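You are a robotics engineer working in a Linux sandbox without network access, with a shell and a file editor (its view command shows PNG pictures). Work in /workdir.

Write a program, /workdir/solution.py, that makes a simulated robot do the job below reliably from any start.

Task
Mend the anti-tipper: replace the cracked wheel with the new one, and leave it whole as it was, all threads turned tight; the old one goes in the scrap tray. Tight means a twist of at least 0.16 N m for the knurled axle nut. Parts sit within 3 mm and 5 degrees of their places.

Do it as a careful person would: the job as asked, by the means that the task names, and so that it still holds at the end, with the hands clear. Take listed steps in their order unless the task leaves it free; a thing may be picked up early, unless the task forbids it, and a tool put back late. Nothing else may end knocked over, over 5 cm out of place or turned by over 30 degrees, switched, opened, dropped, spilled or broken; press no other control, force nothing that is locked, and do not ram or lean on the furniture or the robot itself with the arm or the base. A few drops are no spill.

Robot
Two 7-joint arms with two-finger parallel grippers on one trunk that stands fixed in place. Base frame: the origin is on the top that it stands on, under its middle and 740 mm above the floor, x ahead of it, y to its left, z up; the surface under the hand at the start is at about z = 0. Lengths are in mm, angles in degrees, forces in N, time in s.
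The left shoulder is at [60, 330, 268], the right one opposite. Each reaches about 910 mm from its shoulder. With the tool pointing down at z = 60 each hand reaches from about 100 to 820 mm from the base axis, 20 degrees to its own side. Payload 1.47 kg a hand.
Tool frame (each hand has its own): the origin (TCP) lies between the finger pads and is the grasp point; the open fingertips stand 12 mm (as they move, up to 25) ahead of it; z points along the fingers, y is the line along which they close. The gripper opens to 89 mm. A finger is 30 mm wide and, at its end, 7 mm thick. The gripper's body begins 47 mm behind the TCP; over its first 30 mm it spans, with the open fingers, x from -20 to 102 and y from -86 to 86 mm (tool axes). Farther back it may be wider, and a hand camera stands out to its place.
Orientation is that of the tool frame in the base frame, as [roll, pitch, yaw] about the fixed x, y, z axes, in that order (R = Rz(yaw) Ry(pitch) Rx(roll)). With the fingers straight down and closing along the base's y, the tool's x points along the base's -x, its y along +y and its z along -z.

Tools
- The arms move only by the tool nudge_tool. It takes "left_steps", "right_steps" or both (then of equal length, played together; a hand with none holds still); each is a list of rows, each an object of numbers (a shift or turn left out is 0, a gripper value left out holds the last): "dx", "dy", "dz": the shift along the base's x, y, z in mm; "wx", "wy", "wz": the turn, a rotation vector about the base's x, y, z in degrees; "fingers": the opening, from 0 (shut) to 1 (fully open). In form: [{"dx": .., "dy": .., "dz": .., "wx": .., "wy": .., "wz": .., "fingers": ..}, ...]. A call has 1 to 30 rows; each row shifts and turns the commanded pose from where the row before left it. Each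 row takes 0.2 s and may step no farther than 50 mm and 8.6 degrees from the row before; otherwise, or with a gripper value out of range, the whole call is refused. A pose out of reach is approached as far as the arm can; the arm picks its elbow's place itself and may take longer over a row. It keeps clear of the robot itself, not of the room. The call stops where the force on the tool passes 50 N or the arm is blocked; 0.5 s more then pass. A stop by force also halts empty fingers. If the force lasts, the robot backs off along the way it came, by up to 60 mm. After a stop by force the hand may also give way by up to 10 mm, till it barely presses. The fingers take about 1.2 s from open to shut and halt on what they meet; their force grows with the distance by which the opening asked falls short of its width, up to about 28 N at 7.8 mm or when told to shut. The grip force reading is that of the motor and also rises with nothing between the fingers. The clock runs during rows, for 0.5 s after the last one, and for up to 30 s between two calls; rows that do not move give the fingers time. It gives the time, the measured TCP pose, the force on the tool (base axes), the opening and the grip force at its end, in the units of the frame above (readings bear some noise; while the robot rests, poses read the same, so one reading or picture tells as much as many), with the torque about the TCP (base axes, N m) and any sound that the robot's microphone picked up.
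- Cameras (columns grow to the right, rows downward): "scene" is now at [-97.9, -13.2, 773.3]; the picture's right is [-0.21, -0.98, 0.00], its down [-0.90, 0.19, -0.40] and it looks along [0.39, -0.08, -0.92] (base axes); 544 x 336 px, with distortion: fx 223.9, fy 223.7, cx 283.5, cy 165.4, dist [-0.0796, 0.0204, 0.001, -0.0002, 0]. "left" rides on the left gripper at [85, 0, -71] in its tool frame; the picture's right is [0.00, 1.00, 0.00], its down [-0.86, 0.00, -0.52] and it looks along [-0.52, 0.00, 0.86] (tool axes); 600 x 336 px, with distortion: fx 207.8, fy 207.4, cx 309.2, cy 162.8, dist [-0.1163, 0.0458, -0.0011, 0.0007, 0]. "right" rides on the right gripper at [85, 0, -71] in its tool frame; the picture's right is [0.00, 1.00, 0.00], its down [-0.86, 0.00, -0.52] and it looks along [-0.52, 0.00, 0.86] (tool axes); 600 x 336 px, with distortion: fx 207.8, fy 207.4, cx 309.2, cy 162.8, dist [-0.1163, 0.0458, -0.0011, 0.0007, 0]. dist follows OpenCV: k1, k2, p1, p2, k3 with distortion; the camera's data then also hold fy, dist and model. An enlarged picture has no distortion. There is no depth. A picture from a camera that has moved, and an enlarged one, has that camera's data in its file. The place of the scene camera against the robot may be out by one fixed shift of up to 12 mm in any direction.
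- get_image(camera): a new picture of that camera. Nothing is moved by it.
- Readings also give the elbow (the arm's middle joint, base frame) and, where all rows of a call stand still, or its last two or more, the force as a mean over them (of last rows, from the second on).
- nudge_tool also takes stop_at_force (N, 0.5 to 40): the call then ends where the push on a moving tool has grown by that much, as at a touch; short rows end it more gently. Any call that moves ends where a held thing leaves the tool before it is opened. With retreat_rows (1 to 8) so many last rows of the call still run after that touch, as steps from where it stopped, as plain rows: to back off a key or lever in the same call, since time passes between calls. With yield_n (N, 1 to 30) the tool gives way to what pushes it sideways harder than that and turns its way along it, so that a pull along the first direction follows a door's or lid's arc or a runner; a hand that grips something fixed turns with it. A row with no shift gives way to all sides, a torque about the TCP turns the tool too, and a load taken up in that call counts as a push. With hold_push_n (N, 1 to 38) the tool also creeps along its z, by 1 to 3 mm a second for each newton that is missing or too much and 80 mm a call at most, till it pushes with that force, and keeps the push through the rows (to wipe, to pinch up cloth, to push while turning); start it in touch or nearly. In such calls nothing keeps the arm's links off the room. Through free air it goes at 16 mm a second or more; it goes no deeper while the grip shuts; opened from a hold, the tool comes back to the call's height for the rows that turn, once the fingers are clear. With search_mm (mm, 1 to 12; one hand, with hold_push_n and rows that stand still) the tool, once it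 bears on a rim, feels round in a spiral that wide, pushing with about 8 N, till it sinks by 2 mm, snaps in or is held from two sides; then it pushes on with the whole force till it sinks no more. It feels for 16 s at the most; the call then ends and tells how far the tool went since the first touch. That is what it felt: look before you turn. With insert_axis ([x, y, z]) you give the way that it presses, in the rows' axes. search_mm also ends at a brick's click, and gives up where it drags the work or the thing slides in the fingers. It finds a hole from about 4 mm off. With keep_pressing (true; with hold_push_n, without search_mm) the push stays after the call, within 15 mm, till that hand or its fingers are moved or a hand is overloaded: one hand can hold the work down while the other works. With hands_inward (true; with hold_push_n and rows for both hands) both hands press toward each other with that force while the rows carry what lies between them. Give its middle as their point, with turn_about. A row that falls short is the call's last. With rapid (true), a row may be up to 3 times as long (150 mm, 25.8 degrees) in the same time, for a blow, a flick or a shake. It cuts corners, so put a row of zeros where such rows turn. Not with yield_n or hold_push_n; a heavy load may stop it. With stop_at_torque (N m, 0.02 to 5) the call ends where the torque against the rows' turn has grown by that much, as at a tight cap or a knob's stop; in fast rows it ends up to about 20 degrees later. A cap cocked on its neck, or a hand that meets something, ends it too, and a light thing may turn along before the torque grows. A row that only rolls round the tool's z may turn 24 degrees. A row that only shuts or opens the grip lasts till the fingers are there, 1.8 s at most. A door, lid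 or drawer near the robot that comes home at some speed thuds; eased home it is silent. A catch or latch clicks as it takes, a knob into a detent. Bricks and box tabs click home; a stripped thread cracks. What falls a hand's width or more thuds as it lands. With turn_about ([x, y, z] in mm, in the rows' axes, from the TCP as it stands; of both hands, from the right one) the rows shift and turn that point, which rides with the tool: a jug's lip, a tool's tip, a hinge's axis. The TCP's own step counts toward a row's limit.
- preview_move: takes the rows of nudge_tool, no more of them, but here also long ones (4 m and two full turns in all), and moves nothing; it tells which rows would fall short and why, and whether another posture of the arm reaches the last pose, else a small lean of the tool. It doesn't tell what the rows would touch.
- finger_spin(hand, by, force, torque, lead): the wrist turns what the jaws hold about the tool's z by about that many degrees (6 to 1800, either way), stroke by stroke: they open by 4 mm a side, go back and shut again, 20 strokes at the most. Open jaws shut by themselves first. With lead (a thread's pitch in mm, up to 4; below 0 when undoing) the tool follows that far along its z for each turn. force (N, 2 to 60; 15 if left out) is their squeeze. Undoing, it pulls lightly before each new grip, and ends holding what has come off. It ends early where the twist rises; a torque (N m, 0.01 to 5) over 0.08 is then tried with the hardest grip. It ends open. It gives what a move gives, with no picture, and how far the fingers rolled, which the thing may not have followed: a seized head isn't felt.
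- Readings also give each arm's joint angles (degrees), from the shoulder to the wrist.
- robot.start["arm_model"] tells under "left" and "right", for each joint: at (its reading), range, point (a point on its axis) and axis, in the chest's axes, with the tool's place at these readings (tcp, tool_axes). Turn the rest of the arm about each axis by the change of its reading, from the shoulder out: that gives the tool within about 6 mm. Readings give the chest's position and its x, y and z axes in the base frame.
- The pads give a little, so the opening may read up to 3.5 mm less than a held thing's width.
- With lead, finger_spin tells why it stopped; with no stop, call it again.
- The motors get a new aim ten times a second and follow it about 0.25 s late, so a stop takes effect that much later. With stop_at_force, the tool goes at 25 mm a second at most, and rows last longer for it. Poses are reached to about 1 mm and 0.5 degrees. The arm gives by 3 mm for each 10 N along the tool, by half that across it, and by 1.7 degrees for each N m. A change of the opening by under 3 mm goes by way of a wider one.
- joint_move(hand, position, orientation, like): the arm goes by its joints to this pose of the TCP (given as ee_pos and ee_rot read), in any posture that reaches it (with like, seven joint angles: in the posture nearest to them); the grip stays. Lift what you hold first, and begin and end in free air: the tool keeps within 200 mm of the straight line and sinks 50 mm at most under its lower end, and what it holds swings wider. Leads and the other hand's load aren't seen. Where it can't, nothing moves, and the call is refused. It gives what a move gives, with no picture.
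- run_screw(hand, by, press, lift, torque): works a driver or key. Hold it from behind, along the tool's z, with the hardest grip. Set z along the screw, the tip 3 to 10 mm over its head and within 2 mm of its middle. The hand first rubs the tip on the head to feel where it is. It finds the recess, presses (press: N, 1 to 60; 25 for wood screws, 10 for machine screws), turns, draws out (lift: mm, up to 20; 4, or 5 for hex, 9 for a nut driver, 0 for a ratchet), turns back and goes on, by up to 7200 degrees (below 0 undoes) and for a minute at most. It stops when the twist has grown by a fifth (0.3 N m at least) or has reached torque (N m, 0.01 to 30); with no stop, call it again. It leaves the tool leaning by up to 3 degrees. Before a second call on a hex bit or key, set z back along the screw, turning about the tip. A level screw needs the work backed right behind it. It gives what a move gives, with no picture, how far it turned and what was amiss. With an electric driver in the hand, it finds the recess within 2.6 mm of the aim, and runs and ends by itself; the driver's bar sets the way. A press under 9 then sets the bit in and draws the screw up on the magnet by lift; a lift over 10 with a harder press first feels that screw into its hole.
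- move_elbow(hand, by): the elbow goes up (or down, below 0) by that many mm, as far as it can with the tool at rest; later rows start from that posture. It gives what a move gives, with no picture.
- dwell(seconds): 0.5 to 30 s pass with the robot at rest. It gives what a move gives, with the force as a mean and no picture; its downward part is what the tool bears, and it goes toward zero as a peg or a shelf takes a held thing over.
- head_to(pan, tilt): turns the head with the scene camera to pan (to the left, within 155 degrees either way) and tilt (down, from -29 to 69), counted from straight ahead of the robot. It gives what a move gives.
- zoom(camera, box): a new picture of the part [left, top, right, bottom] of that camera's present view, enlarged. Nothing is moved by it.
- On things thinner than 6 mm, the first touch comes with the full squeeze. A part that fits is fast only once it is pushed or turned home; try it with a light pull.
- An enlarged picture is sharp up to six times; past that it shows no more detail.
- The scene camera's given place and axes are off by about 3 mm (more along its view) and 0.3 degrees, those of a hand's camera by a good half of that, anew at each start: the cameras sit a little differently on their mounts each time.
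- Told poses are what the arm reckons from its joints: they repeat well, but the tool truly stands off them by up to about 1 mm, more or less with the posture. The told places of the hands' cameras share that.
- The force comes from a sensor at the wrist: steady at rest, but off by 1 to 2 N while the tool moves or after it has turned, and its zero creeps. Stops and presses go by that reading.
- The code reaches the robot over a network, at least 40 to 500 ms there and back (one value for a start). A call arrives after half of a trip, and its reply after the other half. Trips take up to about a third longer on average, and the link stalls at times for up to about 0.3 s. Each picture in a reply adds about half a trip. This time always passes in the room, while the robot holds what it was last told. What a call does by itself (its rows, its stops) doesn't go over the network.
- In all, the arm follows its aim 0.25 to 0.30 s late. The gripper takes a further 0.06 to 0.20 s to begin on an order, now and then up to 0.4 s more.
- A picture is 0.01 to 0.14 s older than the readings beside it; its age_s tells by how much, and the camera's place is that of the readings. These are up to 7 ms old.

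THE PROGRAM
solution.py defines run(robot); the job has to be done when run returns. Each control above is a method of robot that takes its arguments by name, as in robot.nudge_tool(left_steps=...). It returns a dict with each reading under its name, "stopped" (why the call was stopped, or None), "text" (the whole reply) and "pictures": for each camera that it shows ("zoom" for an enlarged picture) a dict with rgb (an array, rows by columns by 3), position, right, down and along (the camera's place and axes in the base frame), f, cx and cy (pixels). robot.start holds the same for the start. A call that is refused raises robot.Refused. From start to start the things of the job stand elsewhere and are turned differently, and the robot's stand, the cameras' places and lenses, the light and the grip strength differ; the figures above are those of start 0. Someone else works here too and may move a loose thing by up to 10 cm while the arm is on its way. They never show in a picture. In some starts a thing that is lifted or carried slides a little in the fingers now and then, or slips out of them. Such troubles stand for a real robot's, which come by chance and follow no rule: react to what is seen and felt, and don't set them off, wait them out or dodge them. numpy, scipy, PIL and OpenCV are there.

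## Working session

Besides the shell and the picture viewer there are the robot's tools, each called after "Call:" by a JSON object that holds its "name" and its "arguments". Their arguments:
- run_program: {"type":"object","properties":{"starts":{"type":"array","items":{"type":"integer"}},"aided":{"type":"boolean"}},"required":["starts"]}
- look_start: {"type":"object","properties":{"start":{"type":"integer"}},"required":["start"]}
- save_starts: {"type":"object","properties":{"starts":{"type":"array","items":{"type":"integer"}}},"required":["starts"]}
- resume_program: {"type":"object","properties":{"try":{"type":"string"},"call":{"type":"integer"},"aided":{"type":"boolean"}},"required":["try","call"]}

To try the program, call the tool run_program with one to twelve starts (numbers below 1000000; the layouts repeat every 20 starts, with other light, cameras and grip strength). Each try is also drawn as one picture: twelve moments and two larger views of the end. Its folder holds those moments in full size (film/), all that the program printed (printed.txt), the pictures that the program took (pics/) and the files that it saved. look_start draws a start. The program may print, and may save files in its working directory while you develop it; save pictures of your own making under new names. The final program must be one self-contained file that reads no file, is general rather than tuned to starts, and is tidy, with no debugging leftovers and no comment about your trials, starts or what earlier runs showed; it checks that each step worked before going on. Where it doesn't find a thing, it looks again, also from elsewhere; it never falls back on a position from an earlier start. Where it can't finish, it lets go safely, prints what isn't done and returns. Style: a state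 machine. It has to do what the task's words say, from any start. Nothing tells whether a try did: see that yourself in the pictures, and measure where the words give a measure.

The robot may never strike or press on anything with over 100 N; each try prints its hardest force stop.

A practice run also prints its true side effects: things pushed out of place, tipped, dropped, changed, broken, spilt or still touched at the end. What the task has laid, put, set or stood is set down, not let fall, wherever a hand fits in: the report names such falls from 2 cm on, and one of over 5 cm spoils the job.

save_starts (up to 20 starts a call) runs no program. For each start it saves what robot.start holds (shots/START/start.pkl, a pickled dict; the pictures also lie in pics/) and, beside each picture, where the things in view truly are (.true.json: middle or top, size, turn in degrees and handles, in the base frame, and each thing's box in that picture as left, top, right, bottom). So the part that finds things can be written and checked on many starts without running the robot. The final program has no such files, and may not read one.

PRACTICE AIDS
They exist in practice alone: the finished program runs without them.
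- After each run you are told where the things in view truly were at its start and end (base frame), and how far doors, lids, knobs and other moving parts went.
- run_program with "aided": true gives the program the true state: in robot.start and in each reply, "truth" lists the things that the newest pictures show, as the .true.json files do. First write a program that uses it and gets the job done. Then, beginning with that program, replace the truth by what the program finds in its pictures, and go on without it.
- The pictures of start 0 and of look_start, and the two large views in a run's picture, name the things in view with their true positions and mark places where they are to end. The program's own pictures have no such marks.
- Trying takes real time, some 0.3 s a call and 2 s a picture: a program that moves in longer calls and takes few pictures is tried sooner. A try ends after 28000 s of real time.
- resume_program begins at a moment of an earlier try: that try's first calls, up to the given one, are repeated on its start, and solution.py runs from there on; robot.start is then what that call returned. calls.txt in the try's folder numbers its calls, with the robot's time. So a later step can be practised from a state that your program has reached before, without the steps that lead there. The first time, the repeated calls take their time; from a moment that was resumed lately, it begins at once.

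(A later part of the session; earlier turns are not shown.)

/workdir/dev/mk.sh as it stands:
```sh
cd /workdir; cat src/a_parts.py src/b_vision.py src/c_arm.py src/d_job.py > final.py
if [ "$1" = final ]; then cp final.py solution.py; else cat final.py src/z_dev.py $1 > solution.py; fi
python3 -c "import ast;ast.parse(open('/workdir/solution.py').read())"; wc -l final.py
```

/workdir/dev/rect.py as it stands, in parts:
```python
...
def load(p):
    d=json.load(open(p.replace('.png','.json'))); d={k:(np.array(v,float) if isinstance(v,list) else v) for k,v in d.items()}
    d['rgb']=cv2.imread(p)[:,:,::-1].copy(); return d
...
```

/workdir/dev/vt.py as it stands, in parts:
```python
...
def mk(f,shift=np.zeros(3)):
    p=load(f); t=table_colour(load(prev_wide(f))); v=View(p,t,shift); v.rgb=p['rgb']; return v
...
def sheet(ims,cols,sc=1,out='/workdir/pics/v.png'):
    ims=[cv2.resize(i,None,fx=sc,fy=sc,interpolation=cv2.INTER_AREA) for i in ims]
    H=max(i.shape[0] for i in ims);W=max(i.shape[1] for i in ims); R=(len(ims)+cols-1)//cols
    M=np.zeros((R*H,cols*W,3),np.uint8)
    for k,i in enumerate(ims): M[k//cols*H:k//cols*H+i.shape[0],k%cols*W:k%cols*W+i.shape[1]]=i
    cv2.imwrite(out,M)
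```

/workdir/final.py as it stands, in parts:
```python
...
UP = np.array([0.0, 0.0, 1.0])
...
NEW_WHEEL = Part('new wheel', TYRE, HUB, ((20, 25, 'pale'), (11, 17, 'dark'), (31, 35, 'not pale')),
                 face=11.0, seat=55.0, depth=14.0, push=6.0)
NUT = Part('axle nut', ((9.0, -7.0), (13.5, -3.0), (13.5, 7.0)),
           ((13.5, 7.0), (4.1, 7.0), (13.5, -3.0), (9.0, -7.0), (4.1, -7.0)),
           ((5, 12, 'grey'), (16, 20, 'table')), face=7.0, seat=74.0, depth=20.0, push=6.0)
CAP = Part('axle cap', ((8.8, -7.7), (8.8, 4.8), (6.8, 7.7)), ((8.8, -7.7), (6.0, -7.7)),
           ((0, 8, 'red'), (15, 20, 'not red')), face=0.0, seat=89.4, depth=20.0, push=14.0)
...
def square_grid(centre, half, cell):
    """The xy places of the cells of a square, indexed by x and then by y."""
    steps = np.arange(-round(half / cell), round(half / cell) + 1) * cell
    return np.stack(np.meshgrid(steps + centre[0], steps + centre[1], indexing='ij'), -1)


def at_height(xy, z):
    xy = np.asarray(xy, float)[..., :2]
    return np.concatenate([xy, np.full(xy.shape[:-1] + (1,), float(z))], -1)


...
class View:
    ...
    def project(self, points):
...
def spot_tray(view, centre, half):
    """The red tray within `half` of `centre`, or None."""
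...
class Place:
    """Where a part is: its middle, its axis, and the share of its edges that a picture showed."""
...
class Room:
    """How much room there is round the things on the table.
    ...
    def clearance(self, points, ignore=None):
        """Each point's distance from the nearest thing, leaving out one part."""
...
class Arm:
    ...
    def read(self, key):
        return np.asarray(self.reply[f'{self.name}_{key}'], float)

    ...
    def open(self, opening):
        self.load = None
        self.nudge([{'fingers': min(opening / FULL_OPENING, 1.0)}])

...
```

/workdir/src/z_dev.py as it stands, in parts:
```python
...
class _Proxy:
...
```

```bash
cd /workdir && cut -c1-260 runs/023_start0/log.txt | head -75
```

```text
   0    0.0 > find_work
   1    1.3 head_to right {'pan': 0, 'tilt': 67} [389.9, -249.8, 286.0] [-180.0, 0.0, 180.0] op 88.9 F [-0.1, 0.0, 0.1] []
   9   14.6   survey tray Tray(centre=array([238., 190.]), yaw=111) ([233.0, 183.0, 15.0], -69.0)
  10   14.6   plan axle cap left [251. -95. 140.   0.   0. -90.]  previews 3 clear 20
  15   25.7   fit cracked wheel 3 [250.8 -99.4  57.2] tilt 0.2 m 0.86 ERR [0.8 0.6 2.2] true tilt 0
  16   25.7   plan axle cap left [251. -95. 140.   0.   0.  75.]  previews 1 clear -7
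  20   32.4   fit cracked wheel 3 [ 249.7 -101.1   56. ] tilt 0.3 m 0.89 ERR [-0.3 -1.1  1. ] true tilt 0
  20   32.4   calibrated left [ 250.4 -100.3] [-0.9 -0.4 -1.6]
  24   39.0   plan axle cap right [251. -95. 140.   0.   0. -90.]  previews 2 clear 20
  29   44.0   fit cracked wheel 3 [ 251.5 -103.2   55.7] tilt 0.2 m 0.89 ERR [ 1.5 -3.2  0.7] true tilt 0
  30   44.0   plan axle cap right [251. -95. 140.   0.   0.  90.]  previews 1 clear -7
  34   50.9   fit cracked wheel 3 [248.7 -97.4  55.8] tilt 0.3 m 0.94 ERR [-1.3  2.6  0.8] true tilt 0
  34   50.9   calibrated right [ 250.1 -100.3] [ 2.9 -1.4 -0.7]
  37   57.3 > take_off_cap
  39   57.3   survey tray Tray(centre=array([238., 184.]), yaw=111) ([233.0, 183.0, 15.0], -69.0) ('new wheel', array([274.,  -8.]), ([271.0, -8.0, 11.0], 0))
  40   57.3   plan axle cap right [164.  -72.   27.7   0.    0.    0. ]  previews 2 clear 14
  41   57.3   plan axle cap right [ 250.2 -100.3  109.4    0.     0.     0. ]  previews 1 clear 24
  46   66.4   fit axle cap 1 [ 250.  -100.3   88.3] tilt 0.3 m 0.91 ERR [ 0.  -0.3 -0.7] true tilt 0
  49   72.8 nudge_tool right {'stop_at_force': 20} [249.7, -99.7, 126.9] [-179.9, 0.0, 0.0] op 17.7 F [0.0, 0.1, -0.1] ['heard: pop']
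  50   73.8 > set_aside right
  51   73.8   plan axle cap right [164.  -72.   27.7   0.    0.    0. ]  previews 1 clear 14
  53   81.0 SETBACK the axle cap has left the fingers
  53   81.0 > recover
  56   84.5 SETBACK the right hand was held up
  56   84.5 > recover
  61   90.2   plan axle cap right [ 250.2 -100.3  109.4    0.     0.     0. ]  previews 3 clear 24
  65   94.5   fit axle cap 1 [ 250.1 -100.3   82.2] tilt 0.1 m 0.21 ERR [111.1 -23.3  73.2] true tilt 86
  65   94.5 > take_off_cap
  65   94.5 > take_off_nut
  70   99.5   survey tray Tray(centre=array([238., 184.]), yaw=111) ([233.0, 183.0, 15.0], -69.0) ('new wheel', array([274.,  -8.]), ([271.0, -8.0, 11.0], 0)) ('axle cap', array([142., -78.]), ([139.0, -77.0, 9.0], 86))
  71   99.5   plan axle nut right [188.  -24.   27.2   0.    0.    0. ]  previews 2 clear 28
  72   99.5   plan axle nut right [ 250.2 -100.3   94.     0.     0.     0. ]  previews 1 clear 9
  77  108.6   fit axle nut 1 [ 250.1 -100.4   73.3] tilt 0.7 m 0.93 ERR [ 0.1 -0.4 -0.7] true tilt 0
  77  108.6   fit axle nut 1 [ 250.2 -100.4   73.3] tilt 0.7 m 0.93 ERR [ 0.2 -0.4 -0.7] true tilt 0
  77  108.6   fit axle nut 1 [ 250.1 -100.3   84.5] tilt 0.1 m 0.23 ERR [ 0.1 -0.3 10.5] true tilt 0
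  79  173.3 finger_spin right {'by': -720, 'lead': -1.25, 'force': 60} [250.1, -100.2, 95.5] [179.6, 0.9, 179.4] op 41.1 F [0.2, 1.7, -0.7] ['fingers rolled: -720.0', 'strokes: 6']
  82  174.3   fit axle nut 1 [ 250.1 -100.7   75.1] tilt 0.3 m 0.89 ERR [ 0.1 -0.7 -0.9] true tilt 0
  82  174.3   fit axle nut 1 [ 250.1 -100.7   75.1] tilt 0.2 m 0.90 ERR [ 0.1 -0.7 -0.9] true tilt 0
  82  174.3   fit axle nut 1 [ 250.1 -100.3   94.9] tilt 0.4 m 0.17 ERR [ 0.1 -0.3 18.9] true tilt 0
  84  242.9 finger_spin right {'by': -720, 'lead': -1.25, 'force': 60} [251.2, -100.3, 97.7] [179.9, 0.0, 179.4] op 41.1 F [0.0, -0.3, -0.3] ['fingers rolled: -720.0', 'strokes: 5']
  87  243.9   fit axle nut 1 [ 250.1 -100.5   77.6] tilt 0.0 m 0.89 ERR [ 0.1 -0.5 -1.4] true tilt 0
  87  243.9   fit axle nut 1 [ 250.1 -100.5   77.7] tilt 0.1 m 0.89 ERR [ 0.1 -0.5 -1.3] true tilt 0
  87  243.9   fit axle nut 1 [ 250.1 -100.3   95.8] tilt 0.1 m 0.11 ERR [ 0.1 -0.3 16.8] true tilt 0
  89  313.5 finger_spin right {'by': -720, 'lead': -1.25, 'force': 60} [249.8, -100.5, 100.0] [179.9, 0.4, 179.8] op 41.1 F [0.0, -0.2, 0.4] ['fingers rolled: -720.0', 'strokes: 5']
  92  314.5   fit axle nut 1 [ 250.1 -100.6   80.2] tilt 0.2 m 0.86 ERR [ 0.1 -0.6 -0.8] true tilt 0
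  92  314.5   fit axle nut 1 [ 250.1 -100.6   80.2] tilt 0.2 m 0.86 ERR [ 0.1 -0.6 -0.8] true tilt 0
  92  314.5   fit axle nut 1 [ 250.1 -100.3   95.8] tilt 0.3 m 0.12 ERR [ 0.1 -0.3 14.8] true tilt 0
  94  336.6 finger_spin right {'by': -720, 'lead': -1.25, 'force': 60} [250.2, -100.3, 106.0] [-179.9, -0.1, -109.8] op 26.8 F [0.1, 1.1, -0.5] ['fingers rolled: -250.0', 'strokes: 2', 'stopped: it has come off its thread and is still held']
  97  340.6 > set_aside right
  98  340.6   plan axle nut right [188.  -24.   27.2   0.    0.  120. ]  previews 1 clear 14
 101  352.7 nudge_tool right {'stop_at_force': 3} [188.0, -23.4, 26.4] [-180.0, 0.0, 120.2] op 26.8 F [0.3, 0.0, 0.5] ["stopped in row 11 (right hand): the force on the tool changed by as much as was asked; the commanded pose now lies on the row's line, as far
 105  355.7   fit axle nut 1 [187.9 -23.    7. ] tilt 0.0 m 0.90 ERR [-0.1 -0.  -0. ] true tilt 0
 105  355.7 > scrap_wheel
 110  362.6   survey tray Tray(centre=array([238., 184.]), yaw=111) ([233.0, 183.0, 15.0], -69.0) ('new wheel', array([274.,  -8.]), ([271.0, -8.0, 11.0], 0)) ('axle nut', array([190., -23.]), ([188.0, -23.0, 7.0], 0)) ('axle cap', array([142., -78.]), ([139.0
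 111  362.6   plan cracked wheel left [238.  184.   29.2   0.    0.    0. ]  previews 2 clear 15
 112  362.6   plan cracked wheel left [ 250.2 -100.3   69.     0.     0.    45. ]  previews 1 clear 10
 117  374.6   fit cracked wheel 1 [ 250.1 -100.1   54.8] tilt 2.1 m 0.89 ERR [ 0.1 -0.1 -0.2] true tilt 0
 117  374.6   fit cracked wheel 1 [ 250.1 -100.1   54.8] tilt 2.1 m 0.89 ERR [ 0.1 -0.1 -0.2] true tilt 0
 117  374.6   fit cracked wheel 1 [ 250.5 -100.2   63.4] tilt 0.5 m 0.29 ERR [ 0.5 -0.2  8.4] true tilt 0
 117  374.6   fit cracked wheel 1 [ 250.5 -100.3   75.1] tilt 0.6 m 0.19 ERR [ 0.5 -0.3 20.1] true tilt 0
 117  374.6   fit cracked wheel 1 [ 250.5 -100.4   97. ] tilt 0.4 m 0.10 ERR [ 0.5 -0.4 42. ] true tilt 0
 122  386.4   plan cracked wheel left [238.  184.   29.2   0.    0.   45. ]  previews 1 clear 15
 124  390.6   tray Tray(centre=array([232., 184.]), yaw=111) ([233.0, 183.0, 15.0], -69.0)
 126  399.4 nudge_tool left {'stop_at_force': 3} [232.8, 183.8, 28.2] [179.9, 0.1, 45.1] op 56.7 F [0.4, -0.1, 0.2] ["stopped in row 12 (left hand): the force on the tool changed by as much as was asked; the commanded pose now lies on the row's line, as far al
 128  402.3 > scrap_wheel
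 133  406.4   survey tray Tray(centre=array([238., 184.]), yaw=111) ([233.0, 183.0, 15.0], -69.0) ('axle nut', array([190., -23.]), ([188.0, -23.0, 7.0], 0)) ('new wheel', array([274.,  -8.]), ([271.0, -8.0, 11.0], 0)) ('cracked wheel', array([240., 186.]), ([
 133  406.4 > put_on_wheel
 135  406.4   survey tray Tray(centre=array([238., 184.]), yaw=111) ([233.0, 183.0, 15.0], -69.0) ('axle nut', array([190., -23.]), ([188.0, -23.0, 7.0], 0)) ('new wheel', array([274.,  -8.]), ([271.0, -8.0, 11.0], 0)) ('cracked wheel', array([240., 185.]), ([
 135  406.4 > pick_up new wheel
 136  406.4   plan new wheel right [274.   -8.   25.2   0.    0.   75. ]  previews 2 clear 17
 141  422.4   fit new wheel 1 [271.3  -8.9  11.3] tilt 0.5 m 0.92 ERR [ 0.3 -0.9  0.3] true tilt 0
 144  427.6   fit new wheel 1 [271.4  -8.2  11.2] tilt 0.5 m 0.91 ERR [ 0.4 -0.2  0.2] true tilt 0
 148  435.0   plan new wheel right [ 250.2 -100.3   69.     0.     0.    75. ]  previews 1 clear -1
 151  437.1   fit new wheel 1 [ 249.2 -100.6  124.3] tilt 1.6 m 0.95 ERR [ 0.2 -0.6 -0.7] true tilt 1
 153  443.4 nudge_tool right {'stop_at_force': 3} [250.1, -99.7, 91.0] [-179.8, -0.2, 74.8] op 58.0 F [0.0, -0.3, 0.6] ["stopped in row 18 (right hand): the force on the tool changed by as much as was asked; the commanded pose now lies on the row's line, as fa
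```

View /workdir/runs/023_start0/film.png

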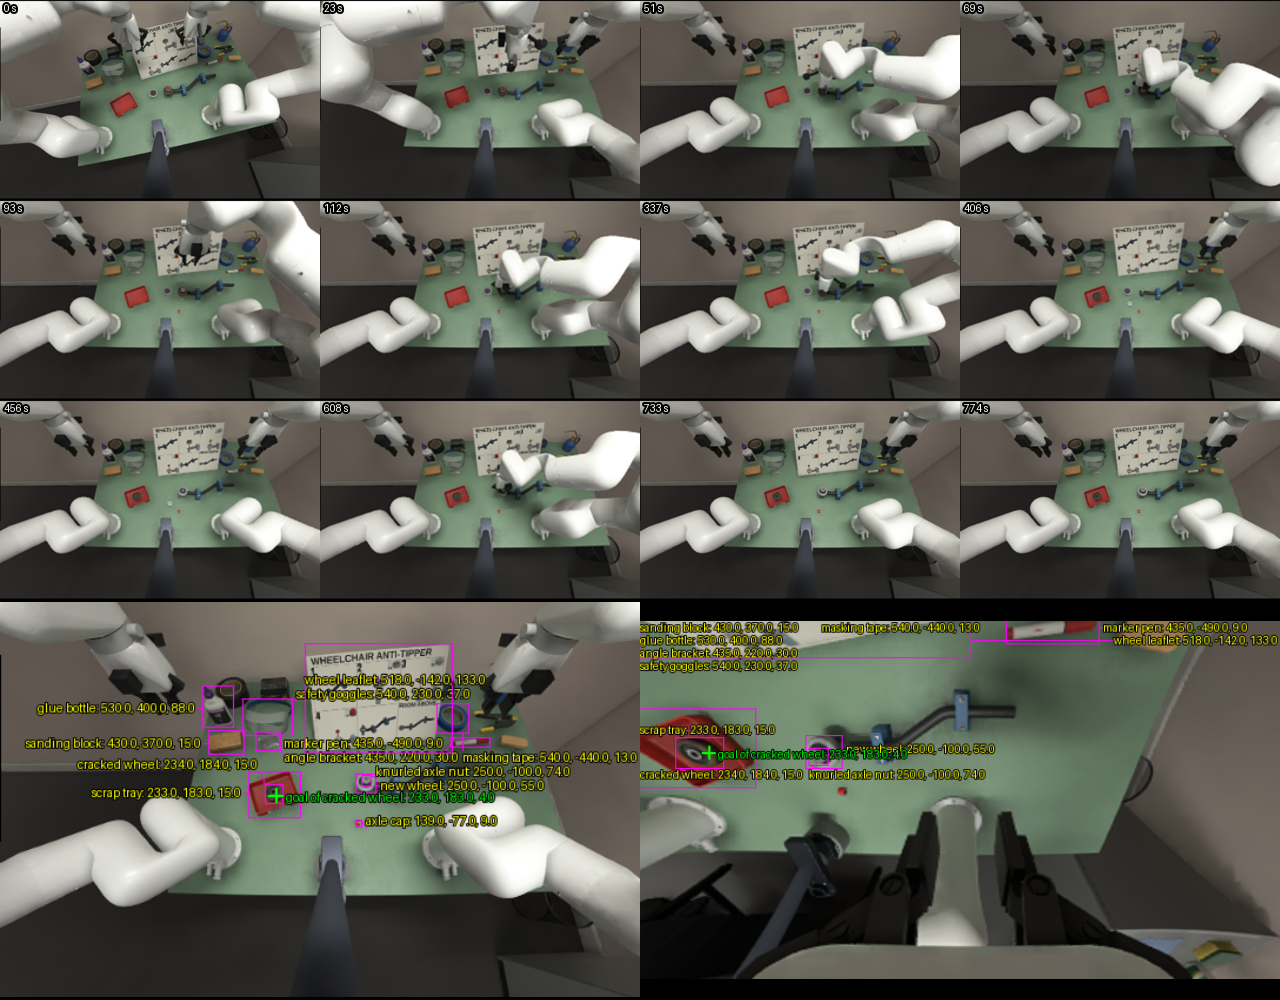

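```bash
cd /workdir && sed -n 48,60p runs/023_start0/calls.txt | cut -c1-330; echo; grep -n -B6 -A8 SETBACK runs/023_start4/log.txt | cut -c1-250 | head -80
```

```text
48 71.1 s nudge_tool
49 72.8 s nudge_tool
50 73.8 s nudge_tool
51 74.1 s preview_move
52 75.9 s nudge_tool
53 81.0 s nudge_tool
54 82.4 s nudge_tool
55 82.7 s preview_move
56 84.5 s nudge_tool
57 85.9 s nudge_tool
58 86.2 s preview_move
59 87.6 s nudge_tool
60 90.2 s nudge_tool

74- 201  490.3   plan new wheel right [248.1 -80.   26.3   0.  -12.    0. ]  previews 2 clear 7
75- 206  500.1   fit new wheel 1 [250.4 -81.8  11.3] tilt 0.4 m 0.86 ERR [-0.6 -0.8  0.3] true tilt 0
76- 209  504.8   fit new wheel 1 [250.2 -81.7  11.2] tilt 0.5 m 0.90 ERR [-0.8 -0.7  0.2] true tilt 0
77- 212  511.5 > set_aside right -12
78- 213  511.5   plan new wheel right [269.5 -13.5  26.3   0.  -12.   30. ]  previews 1 clear -23
79- 215  518.1 nudge_tool right {'stop_at_force': 6} [270.3, -12.8, 43.7] [-179.8, -12.5, 29.9] op 58.0 F [-0.4, 0.7, 0.5] ["stopped in row 20 (right hand): the force on the tool changed by as much as was asked; the commanded pose now lies on the row
80: 215  518.1 SETBACK the right hand was held up
81- 215  518.1 > recover
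82- 216  523.8 > set_aside right -12
83- 217  523.8   plan new wheel right [152.8 165.2  26.3   0.  -12.  105. ]  previews 1 clear 3
84- 220  534.1 nudge_tool right {'stop_at_force': 3} [151.8, 164.8, 25.9] [179.8, -11.6, 105.0] op 58.0 F [0.1, 0.4, 0.1] ["stopped in row 9 (right hand): the force on the tool changed by as much as was asked; the commanded pose now lies on the row's
85- 224  536.7   fit new wheel 1 [150.6 167.3  11.4] tilt 0.4 m 0.83 ERR [-1.4  0.3  0.4] true tilt 0
86- 225  538.3 > put_on_wheel
87- 230  544.8   survey tray Tray(centre=array([220.,  84.]), yaw=108) None ('axle cap', array([178., 203.]), ([177.0, 205.0, 8.0], 0)) ('new wheel', array([153., 166.]), ([152.0, 167.0, 11.0], 0)) ('axle nut', array([247., 227.]), ([247.0, 229.0, 7.
88- 230  544.8 > pick_up new wheel
89- 231  544.8   plan new wheel left [153.  166.   25.2   0.    0.   30. ]  previews 2 clear -0
90- 236  553.6   fit new wheel 1 [151.  166.8  11.3] tilt 0.4 m 0.86 ERR [-1.  -0.2  0.3] true tilt 0
91- 239  559.8   fit new wheel 1 [151.2 166.7  11.1] tilt 0.4 m 0.94 ERR [-0.8 -0.3  0.1] true tilt 0
92: 242  570.0 SETBACK the fingers missed the new wheel
93- 242  570.0 > recover
94- 243  571.2 > put_on_wheel
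95- 248  575.0   survey tray Tray(centre=array([228.,  98.]), yaw=120) None ('axle cap', array([178., 203.]), ([177.0, 205.0, 8.0], 0)) ('new wheel', array([152., 167.]), ([151.0, 169.0, 11.0], 0)) ('axle nut', array([247., 227.]), ([247.0, 229.0, 7.
96- 248  575.0 > pick_up new wheel
97- 249  575.0   plan new wheel left [152.  167.   25.2   0.    0.   45. ]  previews 2 clear -0
98- 254  584.1   fit new wheel 1 [150.3 167.5  11.4] tilt 0.4 m 0.83 ERR [-0.7 -1.5  0.4] true tilt 0
99- 257  588.8   fit new wheel 1 [150.5 167.7  11.2] tilt 0.4 m 0.90 ERR [-0.5 -1.3  0.2] true tilt 0
100: 260  599.0 SETBACK the fingers missed the new wheel
101- 260  599.0 > recover
102- 261  600.2 > put_on_wheel
103- 266  604.0   survey tray Tray(centre=array([238., 116.]), yaw=135) ([236.0, 116.0, 15.0], 135.0) ('axle cap', array([199., 285.]), ([198.0, 287.0, 8.0], 0)) ('new wheel', array([151., 168.]), ([150.0, 169.0, 11.0], 0)) ('axle nut', array([247., 
104- 266  604.0 > pick_up new wheel
105- 267  604.0   plan new wheel left [151.  168.   25.2   0.    0.  -30. ]  previews 2 clear 6
106- 272  613.7   fit new wheel 1 [148.9 168.3  11.4] tilt 0.4 m 0.81 ERR [-1.1 -0.7  0.4] true tilt 0
107- 275  618.4   fit new wheel 1 [149.2 168.   11.2] tilt 0.3 m 0.85 ERR [-0.8 -1.   0.2] true tilt 0
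108- 279  625.1   plan new wheel left [149.3  49.6  69.    0.    0.   45. ]  previews 1 clear -1
```

```bash
cd /workdir && grep -n -B8 -A14 SETBACK runs/023_start15/log.txt | cut -c1-250 | head -50; ls runs/023_start15
```

```text
51- 107  354.0   plan cracked wheel left [ 150.6 -100.2   69.     0.     0.    60. ]  previews 1 clear 15
52- 113  365.3   fit cracked wheel 1 [150.8 -99.9  54.9] tilt 2.3 m 0.89 ERR [ 0.8  0.1 -0.1] true tilt 0
53- 113  365.3   fit cracked wheel 1 [150.8 -99.9  55. ] tilt 2.3 m 0.89 ERR [ 0.8  0.1 -0. ] true tilt 0
54- 113  365.3   fit cracked wheel 1 [ 150.8 -100.    63.7] tilt 0.9 m 0.28 ERR [0.8 0.  8.7] true tilt 0
55- 113  365.3   fit cracked wheel 1 [ 151. -100.   82.] tilt 0.4 m 0.17 ERR [ 1.  0. 27.] true tilt 0
56- 113  365.3   fit cracked wheel 1 [ 150.9 -100.    94.8] tilt 0.8 m 0.12 ERR [ 0.9  0.  39.8] true tilt 0
57- 118  376.6   plan cracked wheel left [ 98.  160.   29.2   0.    0.   30. ]  previews 1 clear 9
58- 120  380.5   tray Tray(centre=array([ 94., 166.]), yaw=81) ([93.0, 166.0, 15.0], -99.0)
59: 121  386.4 SETBACK the left hand was held up
60- 121  386.4 > recover
61- 122  391.8 > set_aside left 0
62- 123  391.8   plan cracked wheel left [ 224.  -120.    25.2    0.     0.  -195. ]  previews 1 clear -6
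63: 125  400.8 SETBACK the left hand was held up
64- 128  405.2 nudge_tool left {} [232.0, -121.0, 121.1] [-178.9, 0.4, 166.2] op 72.8 F [-0.2, 0.1, 0.2] ['heard: thud']
65- 133  413.6   plan cracked wheel right [ 150.6 -100.2   69.     0.     0.    60. ]  previews 2 clear 15
66- 138  420.4   fit cracked wheel 1 [ 150.2 -100.3   57.8] tilt 0.6 m 0.28 ERR [-82.8  21.7  46.8] true tilt 0
67- 138  420.4   fit cracked wheel 1 [ 150.2 -100.3   64. ] tilt 0.6 m 0.25 ERR [-82.8  21.7  53. ] true tilt 0
68- 138  420.4   fit cracked wheel 1 [ 150.2 -100.4   76.6] tilt 0.2 m 0.22 ERR [-82.8  21.6  65.6] true tilt 0
69- 138  420.4   fit cracked wheel 1 [ 150.1 -100.4   90.6] tilt 0.4 m 0.21 ERR [-82.9  21.6  79.6] true tilt 0
70- 138  420.4   fit cracked wheel 1 [ 150.1 -100.3  103.8] tilt 0.4 m 0.24 ERR [-82.9  21.7  92.8] true tilt 0
71- 138  420.4 > scrap_wheel
72- 143  425.9   survey tray Tray(centre=array([ 98., 160.]), yaw=81) ([93.0, 166.0, 15.0], -99.0) ('axle cap', array([203., -28.]), ([201.0, -26.0, 8.0], 0)) ('cracked wheel', array([ 233., -121.]), ([233.0, -122.0, 11.0], 0)) ('new wheel', array([1
73- 143  425.9 > pick_up cracked wheel
74- 144  425.9   plan cracked wheel right [ 227.3 -121.    27.9    0.   -24.     0. ]  previews 2 clear -6
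75- 149  436.8   fit cracked wheel 1 [ 233.1 -122.4   11.3] tilt 0.0 m 0.88 ERR [ 0.1 -0.4  0.3] true tilt 0
76- 152  442.9   fit cracked wheel 1 [ 232.8 -122.3   11.3] tilt 0.0 m 0.86 ERR [-0.2 -0.3  0.3] true tilt 0
77- 156  450.0   plan cracked wheel right [ 98.  160.   29.2   0.    0.    0. ]  previews 1 clear 15
calls.txt
film
film.png
fits.json
log.txt
pics
printed.txt
solution.py
```

```bash
cd /workdir && grep -v "fit \|finger_spin" runs/023_start4/log.txt | sed -n 10,45p | cut -c1-330; python3 - <<'E'
import json
f=json.load(open('/workdir/runs/023_start0/fits.json'))
print([x['true'] for x in f if x['stack']==['axle cap']][-1])
E
tail -32 runs/023_start0/log.txt | cut -c1-200
```

```text
  37   51.7 > take_off_cap
  39   51.7   survey tray Tray(centre=array([220.,  82.]), yaw=108) None ('new wheel', array([ 81., 225.]), ([79.0, 227.0, 11.0], 0))
  76   51.7   plan axle cap right [176.  204.   27.7   0.    0.    0. ]  previews 38 clear 26
  77   51.7   plan axle cap right [149.3  49.6 109.4   0.    0.   30. ]  previews 1 clear 13
  86   73.5 nudge_tool right {'stop_at_force': 20} [150.0, 50.4, 126.5] [-179.8, 0.0, 30.0] op 18.0 F [0.0, 0.0, 0.0] ['heard: pop']
  87   74.3 > set_aside right
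  88   74.3   plan axle cap right [176.  204.   27.7   0.    0.   30. ]  previews 1 clear 27
  91   85.2 nudge_tool right {'stop_at_force': 3} [177.0, 204.8, 27.9] [-179.8, 0.2, 30.0] op 18.0 F [-0.4, 0.0, 0.4] ["stopped in row 10 (right hand): the force on the tool changed by as much as was asked; the commanded pose now lies on the row's line, as far along as "]
  95   87.7 > take_off_nut
 100   93.7   survey tray Tray(centre=array([220.,  82.]), yaw=108) None ('axle cap', array([178., 203.]), ([177.0, 205.0, 8.0], 0)) ('new wheel', array([ 81., 225.]), ([79.0, 227.0, 11.0], 0))
 101   93.7   plan axle nut left [248.  228.   27.2   0.    0.  -90. ]  previews 2 clear 20
 102   93.7   plan axle nut left [149.3  49.6  94.    0.    0.   45. ]  previews 1 clear 11
 128  384.9 > set_aside left
 129  384.9   plan axle nut left [248.  228.   27.2   0.    0.  105. ]  previews 1 clear 8
 132  395.4 nudge_tool left {'stop_at_force': 3} [247.1, 227.8, 27.9] [-180.0, 0.1, 105.3] op 28.1 F [0.0, 0.0, 0.4] ["stopped in row 10 (left hand): the force on the tool changed by as much as was asked; the commanded pose now lies on the row's line, as far along as t"]
 136  397.9 > scrap_wheel
 141  403.7   survey tray Tray(centre=array([220.,  82.]), yaw=108) None ('axle cap', array([178., 203.]), ([177.0, 205.0, 8.0], 0)) ('new wheel', array([ 81., 225.]), ([79.0, 227.0, 11.0], 0)) ('axle nut', array([247., 227.]), ([247.0, 229.0, 7.0], 0))
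 142  403.7   plan cracked wheel left [220.   82.   29.2   0.    0.    0. ]  previews 2 clear 15
 143  403.7   plan cracked wheel left [149.3  49.6  69.    0.    0.   45. ]  previews 1 clear 7
 154  424.9   plan cracked wheel left [220.   82.   29.2   0.    0.   45. ]  previews 1 clear 15
 156  426.6   tray Tray(centre=array([218.,  82.]), yaw=108) ([219.0, 83.0, 15.0], 109.0)
 158  434.7 nudge_tool left {'stop_at_force': 3} [219.1, 82.4, 29.5] [-180.0, -0.2, 44.9] op 56.9 F [0.0, 0.0, -0.4] ["stopped in row 10 (left hand): the force on the tool changed by as much as was asked; the commanded pose now lies on the row's line, as far along as t"]
 160  437.3 > scrap_wheel
 165  441.4   survey tray Tray(centre=array([220.,  82.]), yaw=108) None ('axle cap', array([178., 203.]), ([177.0, 205.0, 8.0], 0)) ('new wheel', array([ 81., 225.]), ([79.0, 227.0, 11.0], 0)) ('axle nut', array([247., 227.]), ([247.0, 229.0, 7.0], 0)) ('cracked wheel', array([221.,  82.]), ([219.0, 82.0, 15.0], 0))
 165  441.4 > put_on_wheel
 167  441.4   survey tray Tray(centre=array([220.,  82.]), yaw=108) None ('axle cap', array([178., 203.]), ([177.0, 205.0, 8.0], 0)) ('new wheel', array([ 81., 225.]), ([79.0, 227.0, 11.0], 0)) ('axle nut', array([247., 227.]), ([247.0, 229.0, 7.0], 0)) ('cracked wheel', array([221.,  82.]), ([219.0, 82.0, 15.0], 0))
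 167  441.4 > pick_up new wheel
 176  441.4   plan new wheel left [ 81.  219.3  27.9   0.   24.  -90. ]  previews 10 clear 3
 187  469.4 > set_aside left 24
 188  469.4   plan new wheel left [249.5 -78.5  27.9   0.   24.   75. ]  previews 1 clear -20
 191  481.9 nudge_tool left {'stop_at_force': 3} [252.0, -76.7, 27.1] [180.0, 24.2, 75.1] op 57.6 F [0.3, 0.3, 0.4] ["stopped in row 10 (left hand): the force on the tool changed by as much as was asked; the commanded pose now lies on the row's line, as far along as t"]
 200  490.3   survey tray Tray(centre=array([220.,  82.]), yaw=108) None ('axle cap', array([178., 203.]), ([177.0, 205.0, 8.0], 0)) ('new wheel', array([251., -80.]), ([251.0, -81.0, 11.0], 0)) ('axle nut', array([247., 227.]), ([247.0, 229.0, 7.0], 0)) ('cracked wheel', array([221.,  82.]), ([219.0, 82.0, 15.0], 0))
 200  490.3 > pick_up new wheel
 201  490.3   plan new wheel right [248.1 -80.   26.3   0.  -12.    0. ]  previews 2 clear 7
 212  511.5 > set_aside right -12
 213  511.5   plan new wheel right [269.5 -13.5  26.3   0.  -12.   30. ]  previews 1 clear -23
{'name': 'axle cap', 'centre': [139.0, -77.0, 9.0], 'size': [18.0, 18.0, 16.0], 'yaw': -6.0, 'tilt': 86, 'foot_top_z': [-1.0, 18.0]}
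 250  724.1   plan axle cap left [203.7 114.7  27.7   0.    0.  -45. ]  previews 1 clear -0
 254  727.5   fit axle cap 1 [207.4 115.2   7.7] tilt 0.0 m 0.51 ERR [ 68.4 192.2  -1.3] true tilt 86
 255  727.5   fit axle cap 1 [179.7 180.6   7.7] tilt 0.0 m 0.42 ERR [ 40.7 257.6  -1.3] true tilt 86
 255  727.5 SETBACK the axle cap is not where it was seen
 255  727.5 > recover
 255  727.5 > put_on_cap
 260  733.1   survey tray Tray(centre=array([238., 184.]), yaw=111) ([233.0, 183.0, 15.0], -69.0) ('cracked wheel', array([240., 185.]), ([234.0, 184.0, 15.0], 0)) ('axle cap', array([312., 147.]), ([
 260  733.1 > pick_up axle cap
 261  733.1   plan axle cap left [312.  147.   27.7   0.    0.  -60. ]  previews 2 clear 1
 266  741.6   fit axle cap 1 [213.9 261.3   7.7] tilt 0.0 m 0.54 ERR [ 74.9 338.3  -1.3] true tilt 86
 267  741.6   fit axle cap 1 [296.2 147.4   7.7] tilt 0.0 m 0.28 ERR [157.2 224.4  -1.3] true tilt 86
 267  741.6 SETBACK the axle cap is not where it was seen
 267  741.6 > recover
 267  741.6 > put_on_cap
 272  747.3   survey tray Tray(centre=array([238., 184.]), yaw=111) ([233.0, 183.0, 15.0], -69.0) ('cracked wheel', array([240., 185.]), ([234.0, 184.0, 15.0], 0)) ('axle cap', array([173., 223.]), ([
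 272  747.3 > pick_up axle cap
 301  747.3   plan axle cap left [170.9 219.4  29.8   0.  -12.   60. ]  previews 30 clear -0
 306  763.5   fit axle cap 1 [201.4 155.3   7.7] tilt 0.0 m 0.40 ERR [ 62.4 232.3  -1.3] true tilt 86
 307  763.5   fit axle cap 1 [178.2 180.3   7.7] tilt 0.0 m 0.41 ERR [ 39.2 257.3  -1.3] true tilt 86
 307  763.5 SETBACK the axle cap is not where it was seen
 307  763.5 > recover
 307  763.5 > put_on_cap
 312  769.6   survey tray Tray(centre=array([238., 184.]), yaw=111) ([233.0, 183.0, 15.0], -69.0) ('cracked wheel', array([240., 186.]), ([234.0, 184.0, 15.0], 0))
 312  769.6   NOT SEEN axle cap {'name': 'axle cap', 'centre': [139.0, -77.0, 9.0], 'size': [18.0, 18.0, 16.0], 'yaw': -6.0, 'tilt': 86, 'foot_top_z': [-1.0, 18.0]}
 312  769.6 > pick_up axle cap
 312  769.6 SETBACK the axle cap does not show on the table
 312  769.6 > recover
 312  769.6 > put_on_cap
 314  769.6   survey tray Tray(centre=array([238., 184.]), yaw=111) ([233.0, 183.0, 15.0], -69.0) ('cracked wheel', array([239., 186.]), ([234.0, 184.0, 15.0], 0))
 314  769.6   NOT SEEN axle cap {'name': 'axle cap', 'centre': [139.0, -77.0, 9.0], 'size': [18.0, 18.0, 16.0], 'yaw': -6.0, 'tilt': 86, 'foot_top_z': [-1.0, 18.0]}
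 314  769.6 > pick_up axle cap
 314  769.6 SETBACK the axle cap does not show on the table
```

```bash
cd /workdir && cat dev/vt.py; cat dev/rect.py | head -20; ls runs/023_start4/pics | grep png | tr '\n' ' ' | cut -c1-1500
```

```text
import sys,glob,json,time
sys.path.insert(0,'/workdir/dev')
from rect import load
exec(open('/workdir/src/a_parts.py').read()+open('/workdir/src/b_vision.py').read())
np.set_printoptions(precision=2,suppress=True,linewidth=200)
def prev_wide(f):
    d=f.rsplit('/',1)[0]; L=sorted(glob.glob(d+'/*.png')); i=L.index(f)
    while 'zoom' in L[i]: i-=1
    return L[i]
def mk(f,shift=np.zeros(3)):
    p=load(f); t=table_colour(load(prev_wide(f))); v=View(p,t,shift); v.rgb=p['rgb']; return v
def draw(v,stack,pl,txt='',g=0.7):
    im=np.ascontiguousarray((255*(v.rgb[:,:,::-1]/255.)**g).astype(np.uint8))
    P,N=visible_edges(v,stack,pl)
    if len(P):
        o,c=nearest_edges(v,P,N,1.6)
        for u,oo,cc in zip(v.project(P),o,c): cv2.circle(im,(int(u[0]*16),int(u[1]*16)),10,(0,255,0) if abs(oo)<0.5 and cc>0.08 else (255,0,255),-1,cv2.LINE_AA,4)
    cv2.putText(im,txt,(3,14),0,0.45,(0,255,255),1); return im
def sheet(ims,cols,sc=1,out='/workdir/pics/v.png'):
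    ims=[cv2.resize(i,None,fx=sc,fy=sc,interpolation=cv2.INTER_AREA) for i in ims]
    H=max(i.shape[0] for i in ims);W=max(i.shape[1] for i in ims); R=(len(ims)+cols-1)//cols
    M=np.zeros((R*H,cols*W,3),np.uint8)
    for k,i in enumerate(ims): M[k//cols*H:k//cols*H+i.shape[0],k%cols*W:k%cols*W+i.shape[1]]=i
    cv2.imwrite(out,M)
import sys,json,cv2,numpy as np
def load(p):
    d=json.load(open(p.replace('.png','.json'))); d={k:(np.array(v,float) if isinstance(v,list) else v) for k,v in d.items()}
    d['rgb']=cv2.imread(p)[:,:,::-1].copy(); return d
def proj(p,X):
    d=np.asarray(X,float)-p['position']; z=d@p['along']
    x,y=d@p['right']/z,d@p['down']/z
    if 'dist' in p:
        k1,k2,p1,p2,k3=p['dist']; r2=x*x+y*y; k=1+k1*r2+k2*r2*r2
        x,y=x*k+2*p1*x*y+p2*(r2+2*x*x),y*k+p1*(r2+2*y*y)+2*p2*x*y
    return np.stack([p['f']*x+p['cx'],p.get('fy',p['f'])*y+p['cy']],-1)
def plane(p,o,ex,ey,xr,yr,s):
    xs=np.arange(xr[0],xr[1],1/s); ys=np.arange(yr[1],yr[0],-1/s)
    X=np.asarray(o,float)+xs[None,:,None]*np.asarray(ex,float)+ys[:,None,None]*np.asarray(ey,float)
    uv=proj(p,X).astype(np.float32)
    im=cv2.remap(p['rgb'],uv[...,0],uv[...,1],cv2.INTER_CUBIC)
    return im
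def grid(im,xr,yr,s,step):
    im=np.ascontiguousarray(im[:,:,::-1])
    for x in range(int(np.ceil(xr[0]/step))*step,int(xr[1]),step):
000_left.png 000_right.png 000_scene.png 010_scene.png 011_zoom.png 016_left.png 017_left.png 018_zoom.png 022_left.png 023_left.png 024_zoom.png 032_right.png 033_right.png 034_zoom.png 038_right.png 040_right.png 041_zoom.png 046_scene.png 047_zoom.png 092_right.png 093_zoom.png 107_right.png 108_zoom.png 113_scene.png 114_zoom.png 122_left.png 123_zoom.png 129_left.png 130_zoom.png 135_left.png 136_zoom.png 141_left.png 142_zoom.png 155_left.png 156_zoom.png 161_scene.png 162_zoom.png 169_left.png 170_zoom.png 178_left.png 186_scene.png 187_zoom.png 188_scene.png 189_zoom.png 202_left.png 203_zoom.png 205_left.png 206_zoom.png 217_left.png 218_zoom.png 222_scene.png 223_zoom.png 228_right.png 229_zoom.png 231_right.png 232_zoom.png 247_right.png 248_zoom.png 253_scene.png 254_zoom.png 259_left.png 260_zoom.png 262_left.png 263_zoom.png 272_scene.png 273_zoom.png 278_left.png 279_zoom.png 281_left.png 282_zoom.png 290_scene.png 291_zoom.png 296_left.png 297_zoom.png 299_left.png 300_zoom.png 307_left.png 308_zoom.png 314_left.png 315_zoom.png 320_scene.png 321_zoom.png 326_left.png 327_zoom.png 329_left.png 330_zoom.png 337_left.png 338_zoom.png 344_left.png 345_zoom.png 351_left.png 352_zoom.png 357_left.png 358_zoom.png 363_left.png 364_zoom.png 369_left.png 370_zoom.png 377_left.png 378_zoom.png 396_scene.png 397_zoom.png 420_right.png 421_zoom.png 423_right.png 424_zoom.png 431_right.png 432_zoom.png 437_right.png 438_zoom.png 443_scene.png 444_zoom.png 449_left.png 450
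```

```bash
cd /workdir && cat > /tmp/r.py <<'E'
exec(open('/workdir/dev/vt.py').read())
v=mk('/workdir/runs/023_start4/pics/189_zoom.png')
tray=spot_tray(v,np.array([200,20.]),360)
R=Room(v,np.array([150,50.]),tray,{CAP:Place(np.array([178,203,8.]),UP),NUT:Place(np.array([247,227,7.]),UP),NEW_WHEEL:Place(np.array([81,225,11.]),UP)})
g=square_grid((200,0),420,1.4)
px=v.project(at_height(g,0)).astype(np.float32)
im=cv2.remap(v.rgb[:,:,::-1],px,None,cv2.INTER_LINEAR)
c=R.clearance(at_height(g,0))
o=im.copy(); o[c<=0]=o[c<=0]//2+np.array([0,0,127],np.uint8); o[(c>40)]=o[(c>40)]//2+np.array([127,0,0],np.uint8)
sheet([np.ascontiguousarray(i[::-1,::-1]) for i in (im,o)],2)
print(v.rgb.shape)
E
python3 /tmp/r.py
```

```text
(333, 544, 3)
```

View /workdir/pics/v.png

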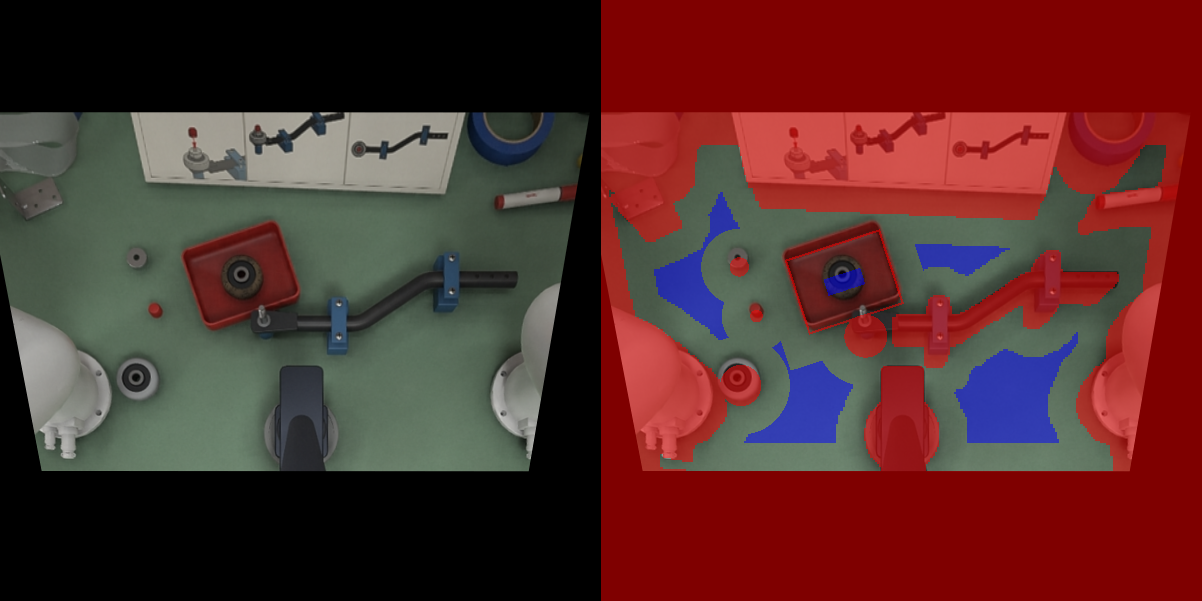

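```bash
cd /workdir && sed -n 128,145p runs/023_start15/calls.txt | tr '\n' ';'; ls runs/023_start15/pics | grep png | sed -n 28,40p | tr '\n' ' '; cat > dev/p1.py <<'E'

def run(robot):
    global _P
    _P=_Proxy(robot)
    print(robot.start['text'][:1500])
E
sh dev/mk.sh dev/p1.py
```

```text
128 405.2 s nudge_tool;129 406.2 s nudge_tool;130 406.4 s preview_move;131 408.1 s nudge_tool;132 413.6 s nudge_tool;133 413.9 s preview_move;134 417.0 s nudge_tool;135 419.5 s nudge_tool;136 420.4 s nudge_tool;137 420.6 s get_image;138 421.0 s zoom;139 421.7 s preview_move;140 423.6 s nudge_tool;141 425.9 s nudge_tool;142 426.1 s get_image;143 426.5 s zoom;144 429.6 s preview_move;145 432.4 s nudge_tool;093_left.png 094_zoom.png 099_left.png 100_zoom.png 105_left.png 106_zoom.png 119_left.png 120_zoom.png 125_scene.png 126_zoom.png 133_left.png 134_zoom.png 142_left.png 1028 final.py
```

Call:
{"name": "resume_program", "arguments": {"try": "runs/023_start15", "call": 121, "aided": true}}

```text
start 15: the program ran to its end; ended at 387 s after 0 calls; force stops 0; side effects: aw worn is still touched; picture: runs/024_start15/film.png
truly, at the start (base frame, mm): new wheel middle [103.0, -30.0, 11.0], turned 160.0 degrees; knurled axle nut middle [150.0, -100.0, 74.0], turned -90.0 degrees; axle cap middle [150.0, -100.0, 89.0], turned -90.0 degrees; cracked wheel middle [150.0, -100.0, 55.0], turned -90.0 degrees; scrap tray top [93.0, 166.0, 4.0], turned -99.0 degrees; wheel leaflet middle [393.0, -125.0, 133.0], turned -92.0 degrees; masking tape middle [440.0, -440.0, 13.0], turned -90.0 degrees; marker pen middle [335.0, -490.0, 9.0], turned -82.0 degrees; tape measure middle [570.0, -430.0, 33.0], turned -70.0 degrees; spring clamp middle [452.0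, -609.0, 12.0], turned -85.0 degrees; safety goggles middle [440.0, 230.0, 37.0], turned -96.0 degrees; nail brush middle [330.0, -640.0, 17.0], turned -100.0 degrees; box of wood screws middle [565.0, 220.0, 26.0], turned -85.0 degrees; oil can middle [550.0, -610.0, 93.0], turned -75.0 degrees; angle bracket middle [335.0, 220.0, 30.0], turned -65.0 degrees
truly, at the end (base frame, mm): new wheel middle [103.0, -30.0, 11.0], turned 160.0 degrees; knurled axle nut middle [200.0, 48.0, 7.0], turned 105.0 degrees; axle cap middle [201.0, -26.0, 8.0], turned 0.0 degrees; cracked wheel middle [94.0, 165.0, 36.0], turned -120.0 degrees; scrap tray top [93.0, 166.0, 4.0], turned -99.0 degrees; scrap tray middle [93.0, 166.0, 15.0], turned -99.0 degrees; angle bracket middle [335.0, 220.0, 30.0], turned -65.0 degrees; sanding block middle [330.0, 370.0, 15.0], turned -78.0 degrees; safety goggles middle [440.0, 230.0, 37.0], turned -96.0 degrees; wheel leaflet middle [393.0, -125.0, 133.0], turned -92.0 degrees; marker pen middle [335.0, -490.0, 9.0], turned -82.0 degrees; masking tape middle [440.0, -440.0, 13.0], turned -90.0 degrees; glue bottle middle [430.0, 400.0, 88.0], turned -80.0 degrees; tape measure middle [570.0, -430.0, 33.0], turned -70.0 degrees; nail brush middle [330.0, -640.0, 17.0], turned -100.0 degrees; spring clamp middle [452.0, -609.0, 12.0], turned -85.0 degrees
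time: 386.4
left_ee_pos: [93.9, 165.1, 51.1]
left_ee_rot: [-179.9, 0.0, 30.2]
left_ft_force: [-0.1, -0.1, -0.6]
left_wrist_torque: [0.02, -0.01, -0.01]
left_opening: 58.0
left_gripper_force: 26.2
left_joint angles: [124.0, -115.7, -85.9, 181.2, -85.2, 115.7, 155.6]
left_elbow: [251.9, 521.0, 144.0]
left hand out of reach, approached as far as the arm can: row 20 (row 20: joint 2, 4 at its end (1 is at the shoulder); short by 6.0 mm and 0.0 degrees)
right_ee_pos: [300.2, -359.8, 349.7]
right_ee_rot: [-179.8, -0.2, 0.2]
right_ft_force: [0.2, -0.2, -0.1]
right_wrist_torque: [0.01, 0.04, 0.01]
right_opening: 32.5
right_gripper_force: 0.1
right_joint angles: [-58.2, -56.0, 27.0, 132.9, 22.7, 99.3, -38.6]
right_elbow: [-34.0, -132.7, 471.2]
left joints allow a turn about the tool's z of: [260.0, -20.0]
chest position: [0.0, -0.1, 267.9]
chest axes: [[1.0, 0.0, 0.0], [0.0, 1.0, 0.0], [0.0, 0.0, 1.0]]
head pan, tilt: [0.0, 67.0]
```

Call:
{"name": "resume_program", "arguments": {"try": "runs/023_start15", "call": 125}}

```text
start 15: the program ran to its end; ended at 401 s after 0 calls; force stops 0; side effects: aw worn is still touched; picture: runs/025_start15/film.png
truly, at the start (base frame, mm): new wheel middle [103.0, -30.0, 11.0], turned 160.0 degrees; knurled axle nut middle [150.0, -100.0, 74.0], turned -90.0 degrees; axle cap middle [150.0, -100.0, 89.0], turned -90.0 degrees; cracked wheel middle [150.0, -100.0, 55.0], turned -90.0 degrees; scrap tray top [93.0, 166.0, 4.0], turned -99.0 degrees; wheel leaflet middle [393.0, -125.0, 133.0], turned -92.0 degrees; masking tape middle [440.0, -440.0, 13.0], turned -90.0 degrees; marker pen middle [335.0, -490.0, 9.0], turned -82.0 degrees; tape measure middle [570.0, -430.0, 33.0], turned -70.0 degrees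; spring clamp middle [452.0, -609.0, 12.0], turned -85.0 degrees; safety goggles middle [440.0, 230.0, 37.0], turned -96.0 degrees; nail brush middle [330.0, -640.0, 17.0], turned -100.0 degrees; box of wood screws middle [565.0, 220.0, 26.0], turned -85.0 degrees; oil can middle [550.0, -610.0, 93.0], turned -75.0 degrees; angle bracket middle [335.0, 220.0, 30.0], turned -65.0 degrees
truly, at the end (base frame, mm): new wheel middle [103.0, -30.0, 11.0], turned 160.0 degrees; knurled axle nut middle [200.0, 48.0, 7.0], turned 105.0 degrees; axle cap middle [201.0, -26.0, 8.0], turned 0.0 degrees; cracked wheel middle [226.0, -121.0, 127.0], turned 15.0 degrees; scrap tray top [93.0, 166.0, 4.0], turned -99.0 degrees; wheel leaflet middle [393.0, -125.0, 133.0], turned -92.0 degrees; scrap tray middle [93.0, 166.0, 15.0], turned -99.0 degrees; marker pen middle [335.0, -490.0, 9.0], turned -82.0 degrees; masking tape middle [440.0, -440.0, 13.0], turned -90.0 degrees; angle bracket middle [335.0, 220.0, 30.0], turned -65.0 degrees; safety goggles middle [440.0, 230.0, 37.0], turned -96.0 degrees; tape measure middle [570.0, -430.0, 33.0], turned -70.0 degrees; nail brush middle [330.0, -640.0, 17.0], turned -100.0 degrees; spring clamp middle [452.0, -609.0, 12.0], turned -85.0 degrees
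time: 400.8
left_ee_pos: [225.7, -120.4, 141.0]
left_ee_rot: [-179.4, 0.3, 165.3]
left_ft_force: [-0.4, 0.1, -0.5]
left_wrist_torque: [-0.01, -0.06, -0.01]
left_opening: 58.0
left_gripper_force: 26.1
left_joint angles: [175.1, -48.0, -92.2, 119.1, -52.7, 68.9, -88.2]
left_elbow: [282.9, 296.0, 463.0]
left hand out of reach, approached as far as the arm can: row 1 (row 1: joint 1 at its end (1 is at the shoulder); short by 5.0 mm and 0.0 degrees)
right_ee_pos: [300.2, -359.8, 349.7]
right_ee_rot: [-179.8, -0.2, 0.2]
right_ft_force: [0.4, 0.0, -0.4]
right_wrist_torque: [0.0, 0.06, 0.01]
right_opening: 32.5
right_gripper_force: 0.1
right_joint angles: [-58.2, -56.0, 27.0, 132.9, 22.7, 99.3, -38.6]
right_elbow: [-34.0, -132.7, 471.2]
left joints allow a turn about the tool's z of: [90.0, -260.0]
chest position: [0.0, -0.1, 267.9]
chest axes: [[1.0, 0.0, 0.0], [0.0, 1.0, 0.0], [0.0, 0.0, 1.0]]
head pan, tilt: [0.0, 67.0]
```

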